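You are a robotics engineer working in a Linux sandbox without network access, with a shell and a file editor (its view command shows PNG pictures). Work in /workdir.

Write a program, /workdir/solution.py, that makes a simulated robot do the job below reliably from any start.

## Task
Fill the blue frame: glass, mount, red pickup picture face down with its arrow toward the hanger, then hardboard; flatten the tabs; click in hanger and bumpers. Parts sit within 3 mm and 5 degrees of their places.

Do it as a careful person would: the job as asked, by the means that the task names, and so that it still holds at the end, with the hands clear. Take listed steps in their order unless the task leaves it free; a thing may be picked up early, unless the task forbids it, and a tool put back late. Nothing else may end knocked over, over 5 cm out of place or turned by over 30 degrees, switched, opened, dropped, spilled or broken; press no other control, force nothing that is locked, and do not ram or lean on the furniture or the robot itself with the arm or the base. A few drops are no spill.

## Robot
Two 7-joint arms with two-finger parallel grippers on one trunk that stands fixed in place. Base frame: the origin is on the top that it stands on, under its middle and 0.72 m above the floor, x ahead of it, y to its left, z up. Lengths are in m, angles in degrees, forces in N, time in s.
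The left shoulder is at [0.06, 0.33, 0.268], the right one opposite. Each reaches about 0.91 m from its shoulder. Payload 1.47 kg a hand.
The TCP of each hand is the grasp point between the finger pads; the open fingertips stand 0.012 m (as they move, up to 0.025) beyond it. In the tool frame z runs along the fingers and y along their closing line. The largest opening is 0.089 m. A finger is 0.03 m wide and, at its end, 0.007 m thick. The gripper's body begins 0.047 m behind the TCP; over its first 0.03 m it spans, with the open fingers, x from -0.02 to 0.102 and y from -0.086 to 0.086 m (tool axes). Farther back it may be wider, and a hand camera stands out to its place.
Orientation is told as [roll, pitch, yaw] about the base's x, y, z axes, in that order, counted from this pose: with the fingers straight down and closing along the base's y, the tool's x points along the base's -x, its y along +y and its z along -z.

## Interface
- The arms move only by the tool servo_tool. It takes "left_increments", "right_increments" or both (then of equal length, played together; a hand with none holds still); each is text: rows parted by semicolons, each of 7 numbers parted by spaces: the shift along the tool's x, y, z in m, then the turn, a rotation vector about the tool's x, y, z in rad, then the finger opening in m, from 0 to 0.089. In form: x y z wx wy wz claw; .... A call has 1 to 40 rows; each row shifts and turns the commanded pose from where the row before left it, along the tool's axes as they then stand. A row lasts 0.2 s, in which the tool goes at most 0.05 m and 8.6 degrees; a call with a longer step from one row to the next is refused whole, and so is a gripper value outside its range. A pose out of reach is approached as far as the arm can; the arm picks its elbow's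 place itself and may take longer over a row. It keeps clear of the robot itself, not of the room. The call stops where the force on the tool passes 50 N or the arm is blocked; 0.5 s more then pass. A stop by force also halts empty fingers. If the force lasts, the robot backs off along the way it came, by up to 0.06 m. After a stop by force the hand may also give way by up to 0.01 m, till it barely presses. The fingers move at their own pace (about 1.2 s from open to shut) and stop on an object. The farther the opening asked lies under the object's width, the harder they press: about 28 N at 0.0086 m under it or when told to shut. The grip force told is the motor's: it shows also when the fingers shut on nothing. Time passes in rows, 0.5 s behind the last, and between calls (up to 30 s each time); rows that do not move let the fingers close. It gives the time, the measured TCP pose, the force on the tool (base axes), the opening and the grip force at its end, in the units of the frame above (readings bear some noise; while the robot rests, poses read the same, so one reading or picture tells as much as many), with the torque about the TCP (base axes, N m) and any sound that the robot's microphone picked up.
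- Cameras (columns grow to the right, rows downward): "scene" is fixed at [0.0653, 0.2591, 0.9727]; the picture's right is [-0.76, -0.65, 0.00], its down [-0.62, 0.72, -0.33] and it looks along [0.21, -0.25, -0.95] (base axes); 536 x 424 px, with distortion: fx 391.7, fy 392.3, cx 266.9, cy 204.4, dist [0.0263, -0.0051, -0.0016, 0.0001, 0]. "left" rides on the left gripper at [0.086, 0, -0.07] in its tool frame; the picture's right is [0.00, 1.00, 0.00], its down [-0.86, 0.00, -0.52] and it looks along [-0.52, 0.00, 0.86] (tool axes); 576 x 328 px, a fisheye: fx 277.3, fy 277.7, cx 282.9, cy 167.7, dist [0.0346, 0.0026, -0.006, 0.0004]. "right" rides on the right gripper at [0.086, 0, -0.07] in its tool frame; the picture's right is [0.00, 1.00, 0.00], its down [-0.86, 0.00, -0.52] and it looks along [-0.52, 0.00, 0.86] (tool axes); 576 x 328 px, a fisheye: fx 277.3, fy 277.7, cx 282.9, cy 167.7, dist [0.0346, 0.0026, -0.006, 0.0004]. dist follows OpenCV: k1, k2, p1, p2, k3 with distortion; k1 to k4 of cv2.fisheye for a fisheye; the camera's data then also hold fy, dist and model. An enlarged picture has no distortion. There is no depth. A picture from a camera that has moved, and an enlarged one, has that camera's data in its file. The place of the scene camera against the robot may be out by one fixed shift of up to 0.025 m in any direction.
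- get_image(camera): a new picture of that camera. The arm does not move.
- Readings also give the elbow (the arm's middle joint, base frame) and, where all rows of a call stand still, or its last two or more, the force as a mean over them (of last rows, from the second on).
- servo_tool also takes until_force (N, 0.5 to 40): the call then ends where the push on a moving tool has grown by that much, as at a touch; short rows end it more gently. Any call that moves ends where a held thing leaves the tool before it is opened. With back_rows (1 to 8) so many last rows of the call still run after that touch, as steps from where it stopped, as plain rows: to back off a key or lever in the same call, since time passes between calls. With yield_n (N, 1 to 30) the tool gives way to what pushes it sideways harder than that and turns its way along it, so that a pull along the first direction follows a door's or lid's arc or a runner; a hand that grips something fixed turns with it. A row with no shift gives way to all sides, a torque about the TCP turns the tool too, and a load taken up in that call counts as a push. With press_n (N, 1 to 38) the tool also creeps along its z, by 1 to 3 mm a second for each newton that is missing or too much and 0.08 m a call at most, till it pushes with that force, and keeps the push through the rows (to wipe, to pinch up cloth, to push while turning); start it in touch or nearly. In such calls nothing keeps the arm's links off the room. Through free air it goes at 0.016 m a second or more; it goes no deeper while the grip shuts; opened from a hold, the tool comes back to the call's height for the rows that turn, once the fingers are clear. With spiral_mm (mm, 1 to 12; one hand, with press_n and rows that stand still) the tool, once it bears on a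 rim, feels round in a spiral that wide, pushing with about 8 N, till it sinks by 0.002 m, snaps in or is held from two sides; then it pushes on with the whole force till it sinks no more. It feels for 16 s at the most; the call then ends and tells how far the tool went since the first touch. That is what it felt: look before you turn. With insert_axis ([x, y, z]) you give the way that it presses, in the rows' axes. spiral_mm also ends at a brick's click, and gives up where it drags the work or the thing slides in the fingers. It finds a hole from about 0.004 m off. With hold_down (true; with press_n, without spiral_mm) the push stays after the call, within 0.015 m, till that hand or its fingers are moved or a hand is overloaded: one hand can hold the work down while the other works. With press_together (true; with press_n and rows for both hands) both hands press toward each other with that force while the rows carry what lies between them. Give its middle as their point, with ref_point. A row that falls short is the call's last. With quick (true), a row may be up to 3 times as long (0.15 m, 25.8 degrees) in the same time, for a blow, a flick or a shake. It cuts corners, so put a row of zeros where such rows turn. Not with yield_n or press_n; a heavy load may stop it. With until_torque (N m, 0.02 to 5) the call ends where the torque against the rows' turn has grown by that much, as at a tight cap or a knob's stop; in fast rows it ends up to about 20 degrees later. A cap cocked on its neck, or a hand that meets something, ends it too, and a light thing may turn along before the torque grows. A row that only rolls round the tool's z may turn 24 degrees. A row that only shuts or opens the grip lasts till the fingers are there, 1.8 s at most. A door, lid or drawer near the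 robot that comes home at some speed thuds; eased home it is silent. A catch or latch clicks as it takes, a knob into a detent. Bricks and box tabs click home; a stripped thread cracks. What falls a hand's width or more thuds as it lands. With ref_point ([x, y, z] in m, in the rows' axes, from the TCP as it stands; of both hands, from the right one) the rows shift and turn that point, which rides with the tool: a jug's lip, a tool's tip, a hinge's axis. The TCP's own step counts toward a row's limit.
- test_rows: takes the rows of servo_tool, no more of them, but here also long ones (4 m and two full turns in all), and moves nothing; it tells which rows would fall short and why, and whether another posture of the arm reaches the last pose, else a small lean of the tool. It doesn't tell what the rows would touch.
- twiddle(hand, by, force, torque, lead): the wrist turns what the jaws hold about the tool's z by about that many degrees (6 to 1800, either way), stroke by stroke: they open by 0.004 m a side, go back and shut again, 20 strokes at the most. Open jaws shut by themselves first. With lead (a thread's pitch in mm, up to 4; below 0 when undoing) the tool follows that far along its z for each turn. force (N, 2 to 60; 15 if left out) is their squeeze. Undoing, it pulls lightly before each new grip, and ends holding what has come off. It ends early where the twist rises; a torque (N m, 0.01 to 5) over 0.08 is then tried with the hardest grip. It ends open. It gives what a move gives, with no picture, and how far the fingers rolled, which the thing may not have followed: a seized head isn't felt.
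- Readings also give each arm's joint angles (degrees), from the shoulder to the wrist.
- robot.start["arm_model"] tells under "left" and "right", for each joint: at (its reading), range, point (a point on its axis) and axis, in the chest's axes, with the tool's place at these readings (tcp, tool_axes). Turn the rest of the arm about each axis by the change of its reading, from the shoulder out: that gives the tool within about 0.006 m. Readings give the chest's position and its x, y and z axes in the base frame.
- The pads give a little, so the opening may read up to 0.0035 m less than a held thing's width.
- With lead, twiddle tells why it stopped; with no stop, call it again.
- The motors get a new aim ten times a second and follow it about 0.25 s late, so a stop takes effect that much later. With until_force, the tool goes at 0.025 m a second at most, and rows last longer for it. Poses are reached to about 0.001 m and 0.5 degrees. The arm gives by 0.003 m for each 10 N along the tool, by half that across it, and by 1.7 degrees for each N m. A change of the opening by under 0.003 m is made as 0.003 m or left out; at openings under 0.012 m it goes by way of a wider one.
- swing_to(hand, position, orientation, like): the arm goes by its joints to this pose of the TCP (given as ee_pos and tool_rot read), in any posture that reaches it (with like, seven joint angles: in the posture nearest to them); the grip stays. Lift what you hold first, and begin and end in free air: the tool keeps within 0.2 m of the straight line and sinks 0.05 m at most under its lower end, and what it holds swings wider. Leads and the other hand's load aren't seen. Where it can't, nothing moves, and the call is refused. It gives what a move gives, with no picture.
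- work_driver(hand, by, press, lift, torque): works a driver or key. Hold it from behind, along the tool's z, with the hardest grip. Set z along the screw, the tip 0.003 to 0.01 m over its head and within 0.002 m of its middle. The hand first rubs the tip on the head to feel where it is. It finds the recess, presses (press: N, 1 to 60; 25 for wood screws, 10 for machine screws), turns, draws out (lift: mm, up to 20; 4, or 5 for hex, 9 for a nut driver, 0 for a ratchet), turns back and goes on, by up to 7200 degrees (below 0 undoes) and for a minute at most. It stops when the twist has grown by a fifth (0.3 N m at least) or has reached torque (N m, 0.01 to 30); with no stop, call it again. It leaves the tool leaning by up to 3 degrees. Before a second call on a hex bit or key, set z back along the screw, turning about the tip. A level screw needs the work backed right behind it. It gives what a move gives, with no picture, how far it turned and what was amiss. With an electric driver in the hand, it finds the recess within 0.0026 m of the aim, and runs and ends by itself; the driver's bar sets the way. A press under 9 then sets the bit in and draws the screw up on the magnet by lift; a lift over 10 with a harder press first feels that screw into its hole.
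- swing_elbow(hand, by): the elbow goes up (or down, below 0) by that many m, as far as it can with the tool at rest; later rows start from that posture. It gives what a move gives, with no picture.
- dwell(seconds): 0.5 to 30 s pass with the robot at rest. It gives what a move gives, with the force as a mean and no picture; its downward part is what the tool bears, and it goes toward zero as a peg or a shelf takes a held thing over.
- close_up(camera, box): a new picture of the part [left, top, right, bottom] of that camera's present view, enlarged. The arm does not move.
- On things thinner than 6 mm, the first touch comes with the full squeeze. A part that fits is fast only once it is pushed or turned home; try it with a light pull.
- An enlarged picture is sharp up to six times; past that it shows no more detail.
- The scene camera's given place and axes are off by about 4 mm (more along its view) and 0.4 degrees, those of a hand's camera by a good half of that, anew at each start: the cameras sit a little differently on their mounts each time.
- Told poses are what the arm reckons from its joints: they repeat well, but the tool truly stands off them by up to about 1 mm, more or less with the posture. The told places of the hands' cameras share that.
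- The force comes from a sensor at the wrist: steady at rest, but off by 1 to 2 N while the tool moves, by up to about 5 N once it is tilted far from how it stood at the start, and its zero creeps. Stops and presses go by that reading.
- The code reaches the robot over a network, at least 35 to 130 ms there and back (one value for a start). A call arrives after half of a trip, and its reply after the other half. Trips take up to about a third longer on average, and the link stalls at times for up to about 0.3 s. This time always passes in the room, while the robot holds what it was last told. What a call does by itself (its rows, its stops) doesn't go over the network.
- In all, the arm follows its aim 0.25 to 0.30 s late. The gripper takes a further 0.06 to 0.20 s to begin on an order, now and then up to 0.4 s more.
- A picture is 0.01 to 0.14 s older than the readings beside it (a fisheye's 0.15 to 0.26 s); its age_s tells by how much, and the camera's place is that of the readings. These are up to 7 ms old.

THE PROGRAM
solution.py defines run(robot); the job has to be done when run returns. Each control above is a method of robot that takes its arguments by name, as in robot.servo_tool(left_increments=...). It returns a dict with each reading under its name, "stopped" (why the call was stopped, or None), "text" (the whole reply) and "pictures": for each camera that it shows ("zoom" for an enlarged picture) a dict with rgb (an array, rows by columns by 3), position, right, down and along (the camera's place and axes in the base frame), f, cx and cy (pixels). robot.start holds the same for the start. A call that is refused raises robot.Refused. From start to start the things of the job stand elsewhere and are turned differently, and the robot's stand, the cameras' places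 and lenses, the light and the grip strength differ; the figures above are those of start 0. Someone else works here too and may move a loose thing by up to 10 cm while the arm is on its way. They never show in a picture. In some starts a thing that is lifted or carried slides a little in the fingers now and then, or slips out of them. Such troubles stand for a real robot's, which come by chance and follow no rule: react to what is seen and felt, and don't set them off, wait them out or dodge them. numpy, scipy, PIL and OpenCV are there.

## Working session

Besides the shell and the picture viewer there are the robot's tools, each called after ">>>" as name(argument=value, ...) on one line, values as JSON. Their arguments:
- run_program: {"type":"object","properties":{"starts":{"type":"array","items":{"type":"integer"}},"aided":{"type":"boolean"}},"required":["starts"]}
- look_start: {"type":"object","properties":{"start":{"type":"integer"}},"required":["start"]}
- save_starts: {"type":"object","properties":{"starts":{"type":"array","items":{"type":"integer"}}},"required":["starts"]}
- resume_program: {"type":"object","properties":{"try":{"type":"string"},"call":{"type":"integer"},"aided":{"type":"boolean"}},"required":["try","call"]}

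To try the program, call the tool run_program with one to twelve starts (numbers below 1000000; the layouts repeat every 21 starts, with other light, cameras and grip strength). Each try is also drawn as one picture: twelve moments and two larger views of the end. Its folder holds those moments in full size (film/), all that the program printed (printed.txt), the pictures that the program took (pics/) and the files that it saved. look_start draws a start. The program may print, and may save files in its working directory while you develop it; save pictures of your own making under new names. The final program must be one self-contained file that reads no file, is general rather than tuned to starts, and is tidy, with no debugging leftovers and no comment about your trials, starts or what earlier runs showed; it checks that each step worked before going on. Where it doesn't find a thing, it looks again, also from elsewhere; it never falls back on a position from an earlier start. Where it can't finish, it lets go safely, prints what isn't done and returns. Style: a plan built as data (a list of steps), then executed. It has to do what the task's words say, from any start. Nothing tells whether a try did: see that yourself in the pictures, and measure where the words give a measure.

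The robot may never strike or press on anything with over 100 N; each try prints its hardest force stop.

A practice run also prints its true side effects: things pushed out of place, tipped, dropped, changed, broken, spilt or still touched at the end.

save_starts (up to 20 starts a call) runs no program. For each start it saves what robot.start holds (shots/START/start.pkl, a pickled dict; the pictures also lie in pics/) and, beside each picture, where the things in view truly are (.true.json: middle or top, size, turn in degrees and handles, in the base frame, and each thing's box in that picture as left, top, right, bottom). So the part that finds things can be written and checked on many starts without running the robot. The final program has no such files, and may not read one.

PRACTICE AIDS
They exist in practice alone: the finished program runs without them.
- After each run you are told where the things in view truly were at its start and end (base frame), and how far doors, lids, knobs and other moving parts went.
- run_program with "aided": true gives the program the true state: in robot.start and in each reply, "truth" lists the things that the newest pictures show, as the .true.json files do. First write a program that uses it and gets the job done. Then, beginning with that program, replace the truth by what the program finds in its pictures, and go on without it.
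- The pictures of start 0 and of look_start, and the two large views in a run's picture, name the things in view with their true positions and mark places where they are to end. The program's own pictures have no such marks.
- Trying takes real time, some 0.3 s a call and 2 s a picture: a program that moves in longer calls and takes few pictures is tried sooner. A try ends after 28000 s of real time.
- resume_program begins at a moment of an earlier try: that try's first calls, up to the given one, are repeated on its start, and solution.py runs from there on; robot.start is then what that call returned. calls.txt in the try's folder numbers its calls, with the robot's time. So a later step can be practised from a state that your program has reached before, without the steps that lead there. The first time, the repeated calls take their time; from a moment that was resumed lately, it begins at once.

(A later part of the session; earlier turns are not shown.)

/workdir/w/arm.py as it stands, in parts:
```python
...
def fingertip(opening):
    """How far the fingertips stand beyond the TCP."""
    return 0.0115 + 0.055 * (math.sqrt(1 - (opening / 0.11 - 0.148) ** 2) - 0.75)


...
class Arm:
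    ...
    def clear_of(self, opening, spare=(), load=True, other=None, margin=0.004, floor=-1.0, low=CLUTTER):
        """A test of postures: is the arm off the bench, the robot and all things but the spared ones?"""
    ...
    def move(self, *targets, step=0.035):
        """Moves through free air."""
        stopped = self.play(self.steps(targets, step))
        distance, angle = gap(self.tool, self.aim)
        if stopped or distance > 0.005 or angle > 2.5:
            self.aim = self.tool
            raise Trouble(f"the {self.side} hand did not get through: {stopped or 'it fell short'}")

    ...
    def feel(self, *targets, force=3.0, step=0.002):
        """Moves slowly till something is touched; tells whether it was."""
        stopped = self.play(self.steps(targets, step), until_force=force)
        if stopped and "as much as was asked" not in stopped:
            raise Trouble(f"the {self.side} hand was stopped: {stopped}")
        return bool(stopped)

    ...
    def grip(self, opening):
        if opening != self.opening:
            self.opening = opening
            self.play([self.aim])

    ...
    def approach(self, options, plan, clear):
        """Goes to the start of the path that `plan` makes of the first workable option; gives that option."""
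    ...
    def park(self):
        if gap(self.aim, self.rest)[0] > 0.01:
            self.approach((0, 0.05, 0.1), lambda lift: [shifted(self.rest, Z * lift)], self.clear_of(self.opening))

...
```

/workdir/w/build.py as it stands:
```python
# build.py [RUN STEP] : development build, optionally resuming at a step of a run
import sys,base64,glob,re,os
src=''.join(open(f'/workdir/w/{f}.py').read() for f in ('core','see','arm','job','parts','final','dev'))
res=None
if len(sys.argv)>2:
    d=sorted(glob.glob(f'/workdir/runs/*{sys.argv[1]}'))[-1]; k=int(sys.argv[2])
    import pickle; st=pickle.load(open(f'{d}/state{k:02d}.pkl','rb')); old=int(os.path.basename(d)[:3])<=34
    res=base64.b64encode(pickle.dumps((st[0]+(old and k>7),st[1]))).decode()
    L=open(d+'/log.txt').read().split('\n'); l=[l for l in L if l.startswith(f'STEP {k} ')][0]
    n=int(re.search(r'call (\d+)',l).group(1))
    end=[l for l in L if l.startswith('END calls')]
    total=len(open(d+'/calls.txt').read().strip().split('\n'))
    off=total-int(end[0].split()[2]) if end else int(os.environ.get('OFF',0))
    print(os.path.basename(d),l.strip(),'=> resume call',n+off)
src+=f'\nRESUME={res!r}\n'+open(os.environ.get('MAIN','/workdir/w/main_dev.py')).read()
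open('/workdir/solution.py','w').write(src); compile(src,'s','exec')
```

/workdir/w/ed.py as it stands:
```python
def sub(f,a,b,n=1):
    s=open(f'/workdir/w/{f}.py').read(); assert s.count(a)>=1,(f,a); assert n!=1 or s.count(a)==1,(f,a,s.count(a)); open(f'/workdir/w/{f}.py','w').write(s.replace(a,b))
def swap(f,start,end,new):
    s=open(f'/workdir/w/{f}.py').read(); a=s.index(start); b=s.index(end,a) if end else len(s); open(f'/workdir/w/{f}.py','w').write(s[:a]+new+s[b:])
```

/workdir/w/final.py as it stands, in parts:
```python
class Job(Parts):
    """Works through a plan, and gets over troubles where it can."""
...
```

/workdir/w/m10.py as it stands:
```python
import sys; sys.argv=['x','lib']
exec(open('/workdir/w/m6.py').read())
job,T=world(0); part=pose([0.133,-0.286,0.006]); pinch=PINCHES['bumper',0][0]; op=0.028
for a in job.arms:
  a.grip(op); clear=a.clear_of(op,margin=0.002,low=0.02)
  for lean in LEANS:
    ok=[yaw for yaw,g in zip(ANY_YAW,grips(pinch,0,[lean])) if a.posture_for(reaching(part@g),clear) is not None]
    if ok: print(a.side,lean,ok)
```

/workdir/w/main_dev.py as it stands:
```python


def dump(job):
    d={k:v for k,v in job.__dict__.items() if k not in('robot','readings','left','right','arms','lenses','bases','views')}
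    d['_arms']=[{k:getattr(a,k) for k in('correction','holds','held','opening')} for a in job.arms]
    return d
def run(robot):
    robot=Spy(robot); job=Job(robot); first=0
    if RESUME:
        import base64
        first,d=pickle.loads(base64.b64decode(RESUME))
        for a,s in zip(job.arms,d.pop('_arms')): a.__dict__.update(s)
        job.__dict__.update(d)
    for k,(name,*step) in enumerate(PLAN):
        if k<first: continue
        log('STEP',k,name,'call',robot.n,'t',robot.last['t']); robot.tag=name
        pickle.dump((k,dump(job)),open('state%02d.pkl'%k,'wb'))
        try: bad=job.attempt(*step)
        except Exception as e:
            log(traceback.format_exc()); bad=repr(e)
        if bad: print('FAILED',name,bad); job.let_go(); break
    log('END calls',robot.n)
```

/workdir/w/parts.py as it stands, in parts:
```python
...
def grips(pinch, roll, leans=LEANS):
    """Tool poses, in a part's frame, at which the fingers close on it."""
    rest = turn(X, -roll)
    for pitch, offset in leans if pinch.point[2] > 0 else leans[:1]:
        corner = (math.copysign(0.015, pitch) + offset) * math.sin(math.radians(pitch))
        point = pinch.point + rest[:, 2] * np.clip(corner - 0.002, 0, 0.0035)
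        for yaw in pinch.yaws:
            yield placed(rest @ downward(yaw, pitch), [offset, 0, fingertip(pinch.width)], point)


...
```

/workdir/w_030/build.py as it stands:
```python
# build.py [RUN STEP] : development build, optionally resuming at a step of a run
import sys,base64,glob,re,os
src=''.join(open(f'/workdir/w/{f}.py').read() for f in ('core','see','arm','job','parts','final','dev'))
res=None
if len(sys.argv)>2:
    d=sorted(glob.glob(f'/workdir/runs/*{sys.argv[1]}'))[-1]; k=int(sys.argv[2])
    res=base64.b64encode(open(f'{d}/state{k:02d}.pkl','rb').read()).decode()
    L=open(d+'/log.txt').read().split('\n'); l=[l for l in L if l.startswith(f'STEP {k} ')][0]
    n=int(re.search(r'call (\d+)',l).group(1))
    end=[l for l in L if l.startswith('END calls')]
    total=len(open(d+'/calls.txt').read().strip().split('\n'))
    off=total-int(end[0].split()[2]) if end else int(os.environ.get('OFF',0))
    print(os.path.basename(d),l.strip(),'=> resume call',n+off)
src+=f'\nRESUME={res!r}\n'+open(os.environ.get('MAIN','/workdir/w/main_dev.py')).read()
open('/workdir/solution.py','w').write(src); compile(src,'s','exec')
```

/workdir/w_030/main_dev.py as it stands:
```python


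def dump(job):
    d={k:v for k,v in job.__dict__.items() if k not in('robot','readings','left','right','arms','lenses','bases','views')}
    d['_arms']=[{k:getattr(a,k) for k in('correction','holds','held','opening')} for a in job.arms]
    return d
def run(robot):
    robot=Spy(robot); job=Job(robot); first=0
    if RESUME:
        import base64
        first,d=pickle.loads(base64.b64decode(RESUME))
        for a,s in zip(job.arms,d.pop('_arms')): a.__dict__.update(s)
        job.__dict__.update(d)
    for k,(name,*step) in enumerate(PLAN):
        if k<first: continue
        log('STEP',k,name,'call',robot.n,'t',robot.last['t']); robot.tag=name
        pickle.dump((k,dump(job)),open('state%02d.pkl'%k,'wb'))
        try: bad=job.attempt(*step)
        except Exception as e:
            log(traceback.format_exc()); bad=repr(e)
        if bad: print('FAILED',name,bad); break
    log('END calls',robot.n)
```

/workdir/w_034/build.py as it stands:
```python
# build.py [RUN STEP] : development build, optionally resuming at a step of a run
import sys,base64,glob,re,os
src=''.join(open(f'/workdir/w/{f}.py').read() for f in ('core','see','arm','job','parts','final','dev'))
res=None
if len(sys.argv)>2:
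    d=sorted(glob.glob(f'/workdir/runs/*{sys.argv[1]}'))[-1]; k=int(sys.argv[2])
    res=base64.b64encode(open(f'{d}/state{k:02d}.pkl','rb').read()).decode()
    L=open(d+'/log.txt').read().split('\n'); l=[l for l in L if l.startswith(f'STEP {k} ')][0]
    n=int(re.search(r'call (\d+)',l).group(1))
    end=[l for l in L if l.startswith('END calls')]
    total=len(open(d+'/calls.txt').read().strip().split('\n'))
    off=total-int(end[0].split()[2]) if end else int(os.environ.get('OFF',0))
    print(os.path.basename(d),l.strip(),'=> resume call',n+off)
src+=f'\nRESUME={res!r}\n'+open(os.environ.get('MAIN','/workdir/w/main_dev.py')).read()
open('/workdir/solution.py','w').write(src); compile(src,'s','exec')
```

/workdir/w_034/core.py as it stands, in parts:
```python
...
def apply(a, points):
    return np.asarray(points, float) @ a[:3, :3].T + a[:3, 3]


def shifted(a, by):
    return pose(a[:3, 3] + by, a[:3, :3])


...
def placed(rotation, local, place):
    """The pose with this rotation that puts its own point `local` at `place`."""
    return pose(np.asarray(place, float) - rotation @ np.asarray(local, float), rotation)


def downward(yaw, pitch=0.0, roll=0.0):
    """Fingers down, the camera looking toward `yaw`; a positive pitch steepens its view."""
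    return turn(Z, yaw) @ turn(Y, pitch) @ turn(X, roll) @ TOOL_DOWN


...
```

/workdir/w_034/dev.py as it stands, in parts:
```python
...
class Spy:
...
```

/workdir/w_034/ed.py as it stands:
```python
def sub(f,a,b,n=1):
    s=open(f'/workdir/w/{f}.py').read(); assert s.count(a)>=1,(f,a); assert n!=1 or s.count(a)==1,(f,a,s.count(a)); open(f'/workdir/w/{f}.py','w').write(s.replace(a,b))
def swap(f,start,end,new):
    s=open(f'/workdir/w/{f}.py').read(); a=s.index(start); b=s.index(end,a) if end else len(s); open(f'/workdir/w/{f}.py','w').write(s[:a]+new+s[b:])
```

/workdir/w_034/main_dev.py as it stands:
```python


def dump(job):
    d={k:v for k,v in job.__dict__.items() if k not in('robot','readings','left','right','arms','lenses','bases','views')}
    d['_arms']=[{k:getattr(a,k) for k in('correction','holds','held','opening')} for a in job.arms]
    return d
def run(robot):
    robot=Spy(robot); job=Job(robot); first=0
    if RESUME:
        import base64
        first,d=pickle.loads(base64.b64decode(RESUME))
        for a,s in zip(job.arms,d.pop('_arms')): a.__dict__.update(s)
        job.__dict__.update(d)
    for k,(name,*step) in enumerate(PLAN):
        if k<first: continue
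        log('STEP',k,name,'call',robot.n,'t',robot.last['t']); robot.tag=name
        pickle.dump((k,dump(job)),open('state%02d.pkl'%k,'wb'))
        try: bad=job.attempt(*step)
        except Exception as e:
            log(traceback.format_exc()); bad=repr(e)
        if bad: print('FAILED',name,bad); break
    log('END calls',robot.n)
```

```bash
cd /workdir && d=$(ls -d runs/039* | tail -1); grep -v "^#[0-9]* [0-9]* s[ew] \| pic " $d/log.txt | cut -c1-200 | head -80
```

```text
STEP 13 click in the bumper 2 call 2 t 726.8
FOUND bumper 0 [ 133.14 -285.73    6.66] 0 {0: 24, 52: 11, 90: 9, 180: 17}
#18 TEST (row 2: the arm would meet the robot's body; short by 0.011 m and 0.0 degrees; no clear posture reaches the last pose from here)
#22 TEST (row 2: the arm would meet the robot's body; short by 0.01 m and 0.0 degrees; no clear posture reaches the last pose from here)
#24 TEST (row 2: the arm would meet the robot's body; short by 0.015 m and 0.0 degrees; no clear posture reaches the last pose from here)
#26 TEST (row 2: the arm would meet the robot's body; short by 0.014 m and 0.0 degrees; no clear posture reaches the last pose from here)
#28 TEST (row 2: the arm would meet the robot's body; short by 0.006 m and 0.0 degrees; no clear posture reaches the last pose from here)
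#30 TEST (row 2: the arm would meet the robot's body; short by 0.006 m and 0.0 degrees; no clear posture reaches the last pose from here)
#34 TEST (row 1: the arm would meet the robot's body; short by 0.004 m and 0.0 degrees; no clear posture reaches the last pose from here)
#36 TEST (row 2: the arm would meet the robot's body; short by 0.008 m and 0.0 degrees; no clear posture reaches the last pose from here)
HOVER right bumper 32 [ 0.42 -0.06  0.    0.    0.    0.  ]
DOWN [-0.23 -0.6   0.15  0.15  0.    0.09]
WIDTH 0.0
TROUBLE the fingers did not close on the bumper call 42 ['click_in', 'fetch_part', 'pick_part', 'with_either_arm', '<lambda>', 'take']
SPOTS bumper [([178, -252, 0], 0.83), ([371, -196, 0], 0.79), ([311, -359, 0], 0.76), ([227, -239, 0], 0.43), ([228, -190, 0], 0.3)]
SPOTS hanger [([13, -140, 0], 0.04), ([168, -89, 0], 0.04)]
FOUND bumper 180 [ 178.01 -252.28    9.43] 0 {0: 36, 52: 18, 90: 17, 180: 42}
HOVER right bumper 41 [-0.23 -0.1   0.    0.    0.    0.  ]
DOWN [ 0.09 -0.44 -1.   -0.1  -0.1  -0.  ]
WIDTH 4.3
FOUND bumper 180 [309.53  75.85  26.9 ] 0 {0: 35, 52: 20, 90: 18, 180: 46}
HOVER left bumper 46 [ 0.03 -0.41  0.    0.    0.    0.  ]
DOWN [-0.54 -0.27 -0.86  0.    0.1  -0.2 ]
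WIDTH 4.3
HELD bumper 0.59 13 [ 0.11  0.   -0.   -0.    0.   -0.  ]
HOVER right bumper 23 [ 0.54  0.33  0.   -0.   -0.    0.  ]
DOWN [ 0.01  0.08 -0.1  -0.    0.09  0.05]
WIDTH 13.6
HOLE [-0.97 -0.04  0.  ]
HELD bumper 0.54 27 [-0.19  0.    0.   -0.    0.   -0.  ]
LEVEL -0.5
PEG [ 0.11 -0.05] 4.8 4.8 sight 41
TOP 0.5
PRESS 25 [-3.3 -8.8 23.4] 0
PRESS 35 [-5.2 -9.  33.4] 1
STEP 14 click in the bumper 3 call 146 t 937.8
SPOTS bumper [([310, -365, 0], 0.7), ([370, -211, 0], 0.67), ([227, -239, 0], 0.42), ([289, -178, 0], 0.34)]
SPOTS hanger [([170, -90, 0], 0.04), ([17, -143, 0], 0.04)]
FOUND bumper 52 [ 309.68 -359.15    5.71] 7 {0: 13, 52: 29, 90: 14, 180: 12}
HOVER right bumper 25 [-0.11  0.24 -0.31  0.   -0.25 -0.2 ]
DOWN [ 0.5  -0.16  0.19  0.   -0.   -0.09]
WIDTH 13.899999999999999
FOUND bumper 90 [315.59  74.71  24.53] -3 {0: 16, 52: 18, 90: 37, 180: 21}
HOVER left bumper 43 [ 0.01  0.   -0.53 -0.    0.29  0.  ]
DOWN [-0.91  0.67 -0.33  0.   -0.2   0.06]
WIDTH 4.3
HELD bumper 0.51 11 [-0.06 -0.   -0.    0.    0.   -0.  ]
HOVER right bumper 34 [-1.79 -0.32 -0.   -0.    0.   -0.  ]
DOWN [-0.33  0.45 -0.43 -0.2  -0.14 -0.05]
WIDTH 13.6
HOLE [ 0.58  3.05 -0.  ]
HELD bumper 0.49 23 [-0.84  0.   -0.    0.   -0.    0.  ]
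LEVEL -0.1
PEG [ 0.07 -0.24] 0.9 1.0 sight 41
PEG [-1.62  0.49] 4.7 4.7 sight 41
TOP 0.5
PRESS 25 [-5.3 -9.6 23.8] 1
STEP 15 click in the bumper 4 call 254 t 1106.1
FOUND bumper 90 [ 368.16 -207.57    7.59] -1 {0: 17, 52: 18, 90: 37, 180: 17}
HOVER right bumper 42 [ 0.21  0.   -0.49  0.    0.23  0.  ]
DOWN [ -0.61   0.26 -10.27   0.    -0.1    0.23]
HOVER right bumper 42 [ 0.44  0.   -0.27 -0.   -0.48 -0.  ]
DOWN [ 0.1  -0.14 -9.98 -0.   -0.1  -0.08]
HOVER right bumper 33 [ 0.42  0.    0.07 -0.    0.89  0.  ]
DOWN [ -0.02  -0.37 -23.77  -0.34  -0.2    0.49]
HOVER right bumper 30 [ 0.47  0.    0.52  0.   -0.02 -0.  ]
DOWN [ 0.78  0.12 -0.27  0.1   0.2  -0.01]
WIDTH 15.100000000000001
FOUND bumper 90 [317.46  80.78  24.7 ] -3 {0: 19, 52: 18, 90: 36, 180: 21}
HOVER left bumper 44 [ 0.04  0.   -0.23  0.   -0.12 -0.  ]
DOWN [-0.16  0.71 -0.47  0.2   0.2  -0.25]
WIDTH 4.3
HELD bumper 0.49 10 [-0.62 -0.    0.   -0.   -0.   -0.  ]
HOVER right bumper 33 [-1.47  0.09  0.   -0.    0.    0.  ]
DOWN [-0.06  0.5   0.04  0.1   0.03 -0.02]
WIDTH 13.6
HOLE [-0.88 -1.81  0.  ]
HELD bumper 0.55 18 [ 1.58  0.   -0.    0.   -0.    0.  ]
LEVEL 3.4
PEG [-0.13  0.04] 4.8 4.8 sight 40
```

```bash
cd /workdir && d=$(ls -d runs/039* | tail -1); sed -n '/^#36 /,/^#44 /p' $d/log.txt | cut -c1-200; sed -n '/^#6[0-9] /p;/^#7[0-9] /p;/^#8[0-9] /p' $d/log.txt | cut -c1-180; cat w/pk.py; grep "pic" $d/log.txt | head -12
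```

```text
#36 TEST (row 2: the arm would meet the robot's body; short by 0.008 m and 0.0 degrees; no clear posture reaches the last pose from here)
#37 764 sw r [ 166.1 -266.7   70.7] [   0  -30 -150] F [1.3 0.3 0.4] w 27.5 q [ 30 -26   1 170   0  66   0]   
#39 pic right [225, 101, 352, 228] click in the bumper 2
HOVER right bumper 32 [ 0.42 -0.06  0.    0.    0.    0.  ]
#40 768 se r [ 146.2 -277.8   32. ] [   0  -30 -150] F [1.5 0.1 0.4] w 27.5 q [ 30 -22   1 176   1  55   0] {'until_force': 3.0}  
DOWN [-0.23 -0.6   0.15  0.15  0.    0.09]
#41 770 se r [ 146.2 -277.8   32. ] [   0  -30 -150] F [1.5 0.3 0.3] w 0.0 q [ 30 -22   1 176   1  55   0]   
WIDTH 0.0
#42 771 se r [ 146.1 -277.8   31.9] [   0  -30 -150] F [1.6 0.3 0.3] w 28.1 q [ 30 -22   1 176   1  55   0]   
TROUBLE the fingers did not close on the bumper call 42 ['click_in', 'fetch_part', 'pick_part', 'with_either_arm', '<lambda>', 'take']
#43 773 se r [ 163.1 -267.8   66.9] [   0  -30 -150] F [1.3 0.2 0.4] w 28.1 q [ 30 -26   1 171   1  65   0]   
#44 774 se r [ 163.5 -268.6  106.8] [   0  -30 -150] F [1.1 0.2 0.1] w 28.1 q [ 30 -35   1 168   1  76   0]   
#60 pic right [138, 0, 433, 296] click in the bumper 2
#61 804 sw r [ 270.2 -236.3  324.4] [ 0 20 90] F [ 0.5  0.  -0.2] w 28.1 q [ 37 -40   2 135 -14  97 128]   
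#62 pic right [138, 0, 434, 296] click in the bumper 2
#63 808 sw r [ 345.2 -194.7  308.1] [   0   -5 -135] F [-0.5 -0.1  0.4] w 28.1 q [ 26 -28   0 129  -2  83 -18]   
#64 pic right [137, 0, 433, 296] click in the bumper 2
#65 814 se r [ 345.1 -194.8  308.1] [   0   -5 -135] F [-0.4 -0.1  0.1] w 87.6 q [ 26 -28   0 129  -2  83 -18]   
#66 815 sw r [ 191.6 -243.8  151.5] [   0  -15 -150] F [0.2 0.1 0.4] w 87.6 q [ 32 -51   0 168   1  78   2]   
#68 816 se r [ 191.2 -244.1  112.1] [   0  -15 -150] F [0.4 0.2 0.6] w 87.6 q [ 32 -46   0 172   1  69   2]   
#69 pic right [232, 69, 345, 183] click in the bumper 2
#70 818 sw r [ 156.8 -215.2  144.8] [  0 -30 -60] F [ 0.2  0.1 -0.3] w 87.6 q [ 78 -47   2 169 -18  81 -34]   
#72 820 se r [ 156.7 -215.1  104.2] [  0 -30 -60] F [ 0.5 -0.5  0. ] w 87.6 q [ 77 -40   2 173 -19  72 -31]   
#73 pic right [231, 71, 344, 184] click in the bumper 2
#74 824 sw r [ 188.6 -199.2  142.1] [ 0 15 90] F [ 0.2  0.2 -0.2] w 87.6 q [ 52 -46   4 167  -7  71 148]   
#76 825 se r [ 177.7 -214.1  106. ] [ 0 15 90] F [ 0.1  0.  -0.1] w 87.6 q [ 52 -47   4 174  -6  65 148]   
#77 pic right [232, 71, 345, 184] click in the bumper 2
#78 830 se r [ 177.8 -213.9  106.1] [ 0 15 90] F [0.1 0.  0.1] w 11.6 q [ 52 -47   4 174  -6  65 148]   
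#79 834 sw r [ 194.6 -256.1  117. ] [  0 -22 165] F [0.  0.5 0.8] w 11.6 q [ -3 -44  18 170  22  76  13]   
#81 835 se r [ 194.3 -256.3   76.8] [  0 -22 165] F [0.3 0.3 0.8] w 11.6 q [ -3 -37  21 173  24  65  12]   
#83 pic right [222, 86, 356, 221] click in the bumper 2
#84 840 se r [ 178.4 -251.9   36.2] [  0 -22 165] F [0.2 0.6 0.9] w 11.6 q [  0 -29  23 178  30  53  11] {'until_force': 3.0} TOUCH 
#85 845 se r [ 179.1 -251.6   37.3] [  0 -22 165] F [0.3 0.6 4. ] w 4.3 q [  0 -30  23 178  30  53  11]   
#86 847 se r [ 194.2 -257.4   77.7] [  0 -22 165] F [0.4 0.2 0.8] w 4.3 q [ -3 -37  20 173  24  65  12]   
#87 848 se r [ 194.4 -257.3  118.3] [  0 -22 165] F [0.3 0.2 0.6] w 4.3 q [ -3 -45  18 170  21  76  13]   
#88 850 sw r [310.6  76.   98.7] [  0 -22 165] F [0.7 0.1 0.6] w 4.3 q [ 48  18   2 116  23  58  51]   
# pk.py run cols scale n1 n2 ... -> w/t.png
import sys,pickle,numpy as np,cv2,os,glob
run=sys.argv[1]
run=sorted(glob.glob(f'/workdir/runs/*{run}'))[-1]
cols=int(sys.argv[2]); S=float(sys.argv[3]); ims=[]
ns=sys.argv[4:]
if not ns: ns=[os.path.basename(f)[1:-4] for f in sorted(glob.glob(run+'/p[0-9]*.pkl'))]
for n in ns:
    im=pickle.load(open(f'{run}/p{int(n):03d}.pkl','rb'))['pic']['rgb'][:,:,::-1]
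    im=(255*(im/255.)**float(os.environ.get('G',0.75))).astype(np.uint8)
    im=cv2.resize(im,None,fx=S,fy=S,interpolation=cv2.INTER_AREA)
    cv2.putText(im,str(n),(4,14),0,0.5,(0,255,255),1); ims.append(im)
H=max(i.shape[0] for i in ims); W=max(i.shape[1] for i in ims)
rows=-(-len(ims)//cols); T=np.zeros((rows*H,cols*W,3),np.uint8)
for k,i in enumerate(ims): T[k//cols*H:k//cols*H+i.shape[0],k%cols*W:k%cols*W+i.shape[1]]=i
cv2.imwrite('/workdir/w/t.png',T)
#5 pic right [232, 70, 345, 183] click in the bumper 2
#9 pic right [231, 70, 344, 184] click in the bumper 2
#13 pic right [231, 72, 344, 185] click in the bumper 2
#39 pic right [225, 101, 352, 228] click in the bumper 2
TROUBLE the fingers did not close on the bumper call 42 ['click_in', 'fetch_part', 'pick_part', 'with_either_arm', '<lambda>', 'take']
#47 pic left [139, 0, 428, 289] click in the bumper 2
#49 pic left [133, 0, 433, 300] click in the bumper 2
#51 pic left [133, 0, 433, 300] click in the bumper 2
#53 pic left [133, 0, 433, 300] click in the bumper 2
#55 pic left [134, 0, 434, 300] click in the bumper 2
#58 pic right [138, 0, 434, 296] click in the bumper 2
#60 pic right [138, 0, 433, 296] click in the bumper 2
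```

```bash
cd /workdir && python w/pk.py 039_start63 3 0.6 5 9 13 39 69 83
```

```text
(no output)
```

View /workdir/w/t.png

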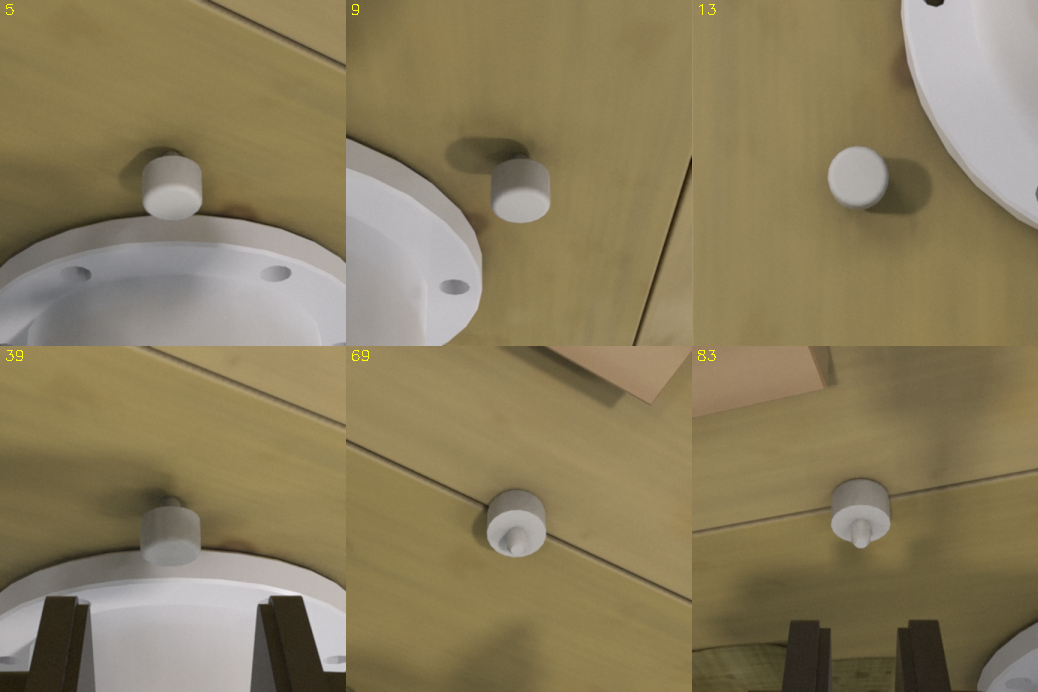

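```bash
cd /workdir && cat > w/e16.py <<'EOF'

def run(robot):
    robot=Spy(robot,False); job=Job(robot); job.things={}
    for a in job.arms: a.park()
    a=job.right
    for op in (0.014,):
      a.grip(op)
      for pitch in (0,8,15,22,30,38,-8,-15,-22,-30):
        at=placed(downward(180,pitch),[0,0,fingertip(op)],[0.26,-0.29,0.0])
        a.approach([0],lambda _:[shifted(at,Z*0.05)],a.clear_of(op,low=0.02))
        a.move(shifted(at,Z*0.014)); a.feel(shifted(at,-Z*0.004),force=2,step=0.0005)
        z=apply(a.tool,[0,0,fingertip(op)])[2]*1000
        print(op,pitch,round(z,2),round(15*abs(math.sin(math.radians(pitch))),2),a.force)
        a.move(shifted(at,Z*0.05))
EOF
MAIN=w/e16.py python w/build.py
```

```text
(no output)
```

>>> run_program(starts=[0])

```text
start 0: the program crashed; ended at 9 s after 3 calls; force stops 0; side effects: none; picture: runs/040_start0/film.png
truly, at the start (base frame, m): blue frame middle [0.3, 0.075, 0.011], turned 179.0 degrees; glass pane middle [0.332, 0.285, 0.069], turned 90.0 degrees; window mount middle [0.294, 0.285, 0.069], turned 90.0 degrees; red pickup picture middle [0.256, 0.285, 0.069], turned 90.0 degrees; small hardboard back middle [0.218, 0.285, 0.069], turned 90.0 degrees; wall bumper middle [0.144, -0.129, 0.008], turned -71.0 degrees; wall bumper middle [0.31, -0.356, 0.008], turned 170.0 degrees; wall bumper middle [0.133, -0.286, 0.008], turned 4.0 degrees; wall bumper middle [0.369, -0.196, 0.008], turned 125.0 degrees; brass hanger middle [0.391, -0.16, 0.006], turned -6.0 degrees; near left steel tab middle [0.352, 0.142, 0.026], turned to 100.0 degrees (shut 0.0, open 100.0); near right steel tab middle [0.252, 0.144, 0.026], turned to 100.0 degrees (shut 0.0, open 100.0); far right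 steel tab middle [0.248, 0.009, 0.026], turned to 100.0 degrees (shut 0.0, open 100.0); right steel tab middle [0.207, 0.077, 0.026], turned to 100.0 degrees (shut 0.0, open 100.0)
truly, at the end (base frame, m): blue frame middle [0.3, 0.075, 0.011], turned 179.0 degrees; glass pane middle [0.332, 0.285, 0.069], turned 90.0 degrees; window mount middle [0.294, 0.285, 0.069], turned 90.0 degrees; red pickup picture middle [0.256, 0.285, 0.069], turned 90.0 degrees; small hardboard back middle [0.218, 0.285, 0.069], turned 90.0 degrees; wall bumper middle [0.144, -0.129, 0.008], turned -71.0 degrees; wall bumper middle [0.31, -0.356, 0.008], turned 170.0 degrees; wall bumper middle [0.133, -0.286, 0.008], turned 4.0 degrees; wall bumper middle [0.369, -0.196, 0.008], turned 125.0 degrees; brass hanger middle [0.391, -0.16, 0.006], turned -6.0 degrees; scrap tray middle [0.29, -0.5, 0.013], turned 90.0 degrees; near left steel tab middle [0.352, 0.142, 0.026], turned to 100.0 degrees (shut 0.0, open 100.0); near right steel tab middle [0.252, 0.144, 0.026], turned to 100.0 degrees (shut 0.0, open 100.0)
truly, parts that move: near left steel tab turns from 0 (shut) to 100 (open) degrees: 100 at the start, 100 to 100 on the way, 100 at the end; near right steel tab turns from 0 (shut) to 100 (open) degrees: 100 at the start, 100 to 100 on the way, 100 at the end; far right steel tab turns from 0 (shut) to 100 (open) degrees: 100 at the start, 100 to 100 on the way, 100 at the end; right steel tab turns from 0 (shut) to 100 (open) degrees: 100 at the start, 100 to 100 on the way, 100 at the end
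Traceback (most recent call last):
  File "solution.py", line 1775, in run
    a.approach([0],lambda _:[shifted(at,Z*0.05)],a.clear_of(op,low=0.02))
    ~~~~~~~~~~^^^^^^^^^^^^^^^^^^^^^^^^^^^^^^^^^^^^^^^^^^^^^^^^^^^^^^^^^^^
  File "solution.py", line 902, in approach
    raise NoWay(f"the {self.side} hand finds no free way")
<run_path>.NoWay: the right hand finds no free way
```

```bash
cd /workdir && sed -i 's/\[0.26,-0.29,0.0\]/[0.345,-0.29,0.0]/; s/(0,8,15,22,30,38,-8,-15,-22,-30)/(0,-8,-15,-22,-30,8,15)/' w/e16.py && MAIN=w/e16.py python w/build.py
```

```text
(no output)
```

>>> run_program(starts=[0])

```text
start 0: the program crashed; ended at 61 s after 29 calls; force stops 0; side effects: none; picture: runs/041_start0/film.png
truly, at the start (base frame, m): blue frame middle [0.3, 0.075, 0.011], turned 179.0 degrees; glass pane middle [0.332, 0.285, 0.069], turned 90.0 degrees; window mount middle [0.294, 0.285, 0.069], turned 90.0 degrees; red pickup picture middle [0.256, 0.285, 0.069], turned 90.0 degrees; small hardboard back middle [0.218, 0.285, 0.069], turned 90.0 degrees; wall bumper middle [0.144, -0.129, 0.008], turned -71.0 degrees; wall bumper middle [0.31, -0.356, 0.008], turned 170.0 degrees; wall bumper middle [0.133, -0.286, 0.008], turned 4.0 degrees; wall bumper middle [0.369, -0.196, 0.008], turned 125.0 degrees; brass hanger middle [0.391, -0.16, 0.006], turned -6.0 degrees; near left steel tab middle [0.352, 0.142, 0.026], turned to 100.0 degrees (shut 0.0, open 100.0); near right steel tab middle [0.252, 0.144, 0.026], turned to 100.0 degrees (shut 0.0, open 100.0); far right steel tab middle [0.248, 0.009, 0.026], turned to 100.0 degrees (shut 0.0, open 100.0); right steel tab middle [0.207, 0.077, 0.026], turned to 100.0 degrees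 (shut 0.0, open 100.0)
truly, at the end (base frame, m): blue frame middle [0.3, 0.075, 0.011], turned 179.0 degrees; glass pane middle [0.332, 0.285, 0.069], turned 90.0 degrees; window mount middle [0.294, 0.285, 0.069], turned 90.0 degrees; red pickup picture middle [0.256, 0.285, 0.069], turned 90.0 degrees; small hardboard back middle [0.218, 0.285, 0.069], turned 90.0 degrees; wall bumper middle [0.144, -0.129, 0.008], turned -71.0 degrees; wall bumper middle [0.31, -0.356, 0.008], turned 170.0 degrees; wall bumper middle [0.133, -0.286, 0.008], turned 4.0 degrees; wall bumper middle [0.369, -0.196, 0.008], turned 125.0 degrees; brass hanger middle [0.391, -0.16, 0.006], turned -6.0 degrees; scrap tray middle [0.29, -0.5, 0.013], turned 90.0 degrees; far left steel tab middle [0.348, 0.006, 0.026], turned to 100.0 degrees (shut 0.0, open 100.0); far right steel tab middle [0.248, 0.009, 0.026], turned to 100.0 degrees (shut 0.0, open 100.0); rag middle [0.005, -0.14, 0.002], its own corners [[0.096, -0.243, 0.001], [0.115, -0.214, 0.003], [-0.101, -0.205, 0.004], [-0.112, -0.21, 0.001]], 50% lying open; right steel tab middle [0.207, 0.077, 0.026], turned to 100.0 degrees (shut 0.0, open 100.0)
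truly, parts that move: near left steel tab turns from 0 (shut) to 100 (open) degrees: 100 at the start, 100 to 100 on the way, 100 at the end; near right steel tab turns from 0 (shut) to 100 (open) degrees: 100 at the start, 100 to 100 on the way, 100 at the end; far right steel tab turns from 0 (shut) to 100 (open) degrees: 100 at the start, 100 to 100 on the way, 100 at the end; right steel tab turns from 0 (shut) to 100 (open) degrees: 100 at the start, 100 to 100 on the way, 100 at the end; far left steel tab turns from 0 (shut) to 100 (open) degrees: 100 at the start, 100 to 100 on the way, 100 at the end
0.014 0 -0.24 0.0 [0.3 0.2 0.6]
0.014 -8 1.8 2.09 [0.  0.2 0.2]
0.014 -15 3.72 3.88 [0.2 0.6 0.7]
0.014 -22 5.47 5.62 [0.2 0.2 0.3]
0.014 -30 7.34 7.5 [-0.5  0.   0.6]
0.014 8 1.81 2.09 [0.  0.3 0.4]
Traceback (most recent call last):
  File "solution.py", line 1775, in run
    a.approach([0],lambda _:[shifted(at,Z*0.05)],a.clear_of(op,low=0.02))
    ~~~~~~~~~~^^^^^^^^^^^^^^^^^^^^^^^^^^^^^^^^^^^^^^^^^^^^^^^^^^^^^^^^^^^
  File "solution.py", line 902, in approach
    raise NoWay(f"the {self.side} hand finds no free way")
<run_path>.NoWay: the right hand finds no free way
```

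```bash
cd /workdir && python - <<'EOF'
exec(open('w/ed.py').read())
swap('parts','LEANS = ','HOVER =','''LEANS = [(0, 0), (0, 0.009), (0, -0.009)] + [(-side * pitch, side * offset / 1000) for pitch, offset in (
    (15, 10), (15, 4), (22, 10), (22, 4), (30, 10), (35, 10), (30, 4), (35, 4), (22, -3), (22, -7), (30, -3)) for side in (1, -1)]
''')
sub('parts','''        point = pinch.point + rest[:, 2] * np.clip(corner - 0.002, 0, 0.0035)
        for yaw in pinch.yaws:
            yield placed(rest @ downward(yaw, pitch), [offset, 0, fingertip(pinch.width)], point)
''','''        # Where the fingers' low corner cannot stay clear of the pegs anyway, it goes down to the bench.
        lift = max(0, corner - (0.007 if roll == 0 and corner > 0.0045 else 0.002))
        for yaw in pinch.yaws if lift < 0.004 else ():
            yield placed(rest @ downward(yaw, pitch), [offset, 0, fingertip(pinch.width)], pinch.point + rest[:, 2] * lift)
''')
EOF
python w/m10.py; python w/build.py 035_start63 13; grep -n "^STEP\|^END" runs/039_start63/log.txt; sed -n '/STEP 15/,$p' runs/039_start63/log.txt | grep -v "^#" | tail -8
```

```text
left (-22, 0.004) [210]
left (-35, 0.01) [210]
left (-30, 0.004) [210, 225]
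left (-35, 0.004) [195, 210, 225]
left (-22, -0.003) [180, 195, 210, 225, 240]
left (-22, -0.007) [165, 180, 195, 210, 225, 240, 255]
left (-30, -0.003) [180, 195, 210, 225, 240]
right (-35, 0.01) [210]
right (-30, 0.004) [210, 225]
right (-35, 0.004) [195, 210, 225]
right (-30, -0.003) [180, 195, 210, 225, 240]
035_start63 STEP 13 click in the bumper 2 call 146 t 726.9 => resume call 463
1:STEP 13 click in the bumper 2 call 2 t 726.8
154:STEP 14 click in the bumper 3 call 146 t 937.8
274:STEP 15 click in the bumper 4 call 254 t 1106.1
382:STEP 16 take the hands away call 348 t 1250.7
386:END calls 351
HOLE [-0.88 -1.81  0.  ]
HELD bumper 0.55 18 [ 1.58  0.   -0.    0.   -0.    0.  ]
LEVEL 3.4
PEG [-0.13  0.04] 4.8 4.8 sight 40
TOP 0.8
PRESS 25 [-6.4 -5.8 23.9] 1
STEP 16 take the hands away call 348 t 1250.7
END calls 351
```

```bash
cd /workdir && python w/build.py && cat w/sm.py && du -sh runs && df -h /workdir | tail -1
```

```text
# sm.py RUNPREFIX : troubles and statistics
import sys,glob,re,collections
for d in sorted(glob.glob(f'/workdir/runs/{sys.argv[1]}*'),key=lambda d:int(d.split('start')[1])):
    L=open(d+'/log.txt').read().split('\n'); step=''; out=[]; pegs=[]; stands=collections.Counter()
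    for l in L:
        if l.startswith('STEP'): step=l.split()[1]
        if l.startswith(('TROUBLE','LOST','Traceback','NOTE')): out.append(f'  [{step}] '+l[:170])
        if l.startswith('PEG'): stands['p'+step]+=1
        if l.startswith('STAND'): stands['s'+step]+=1
        if l.startswith('#') and re.search(r"w [\d.]+ q \[[^]]*\] (\{[^}]*\})? *[a-zA-Z]{2}",l) and 'TOUCH' not in l: out.append(f'  [{step}] STOP '+l.split()[0]+' '+re.sub(r'.* q \[[^]]*\]','',l)[:130])
    print(d.split('/')[-1],'reached',step,{k:v for k,v in stands.items() if v>1}); print('\n'.join(dict.fromkeys(out))) if out else 0
4.5G	runs
/dev/vda        252G  6.0G   76G   8% /
```

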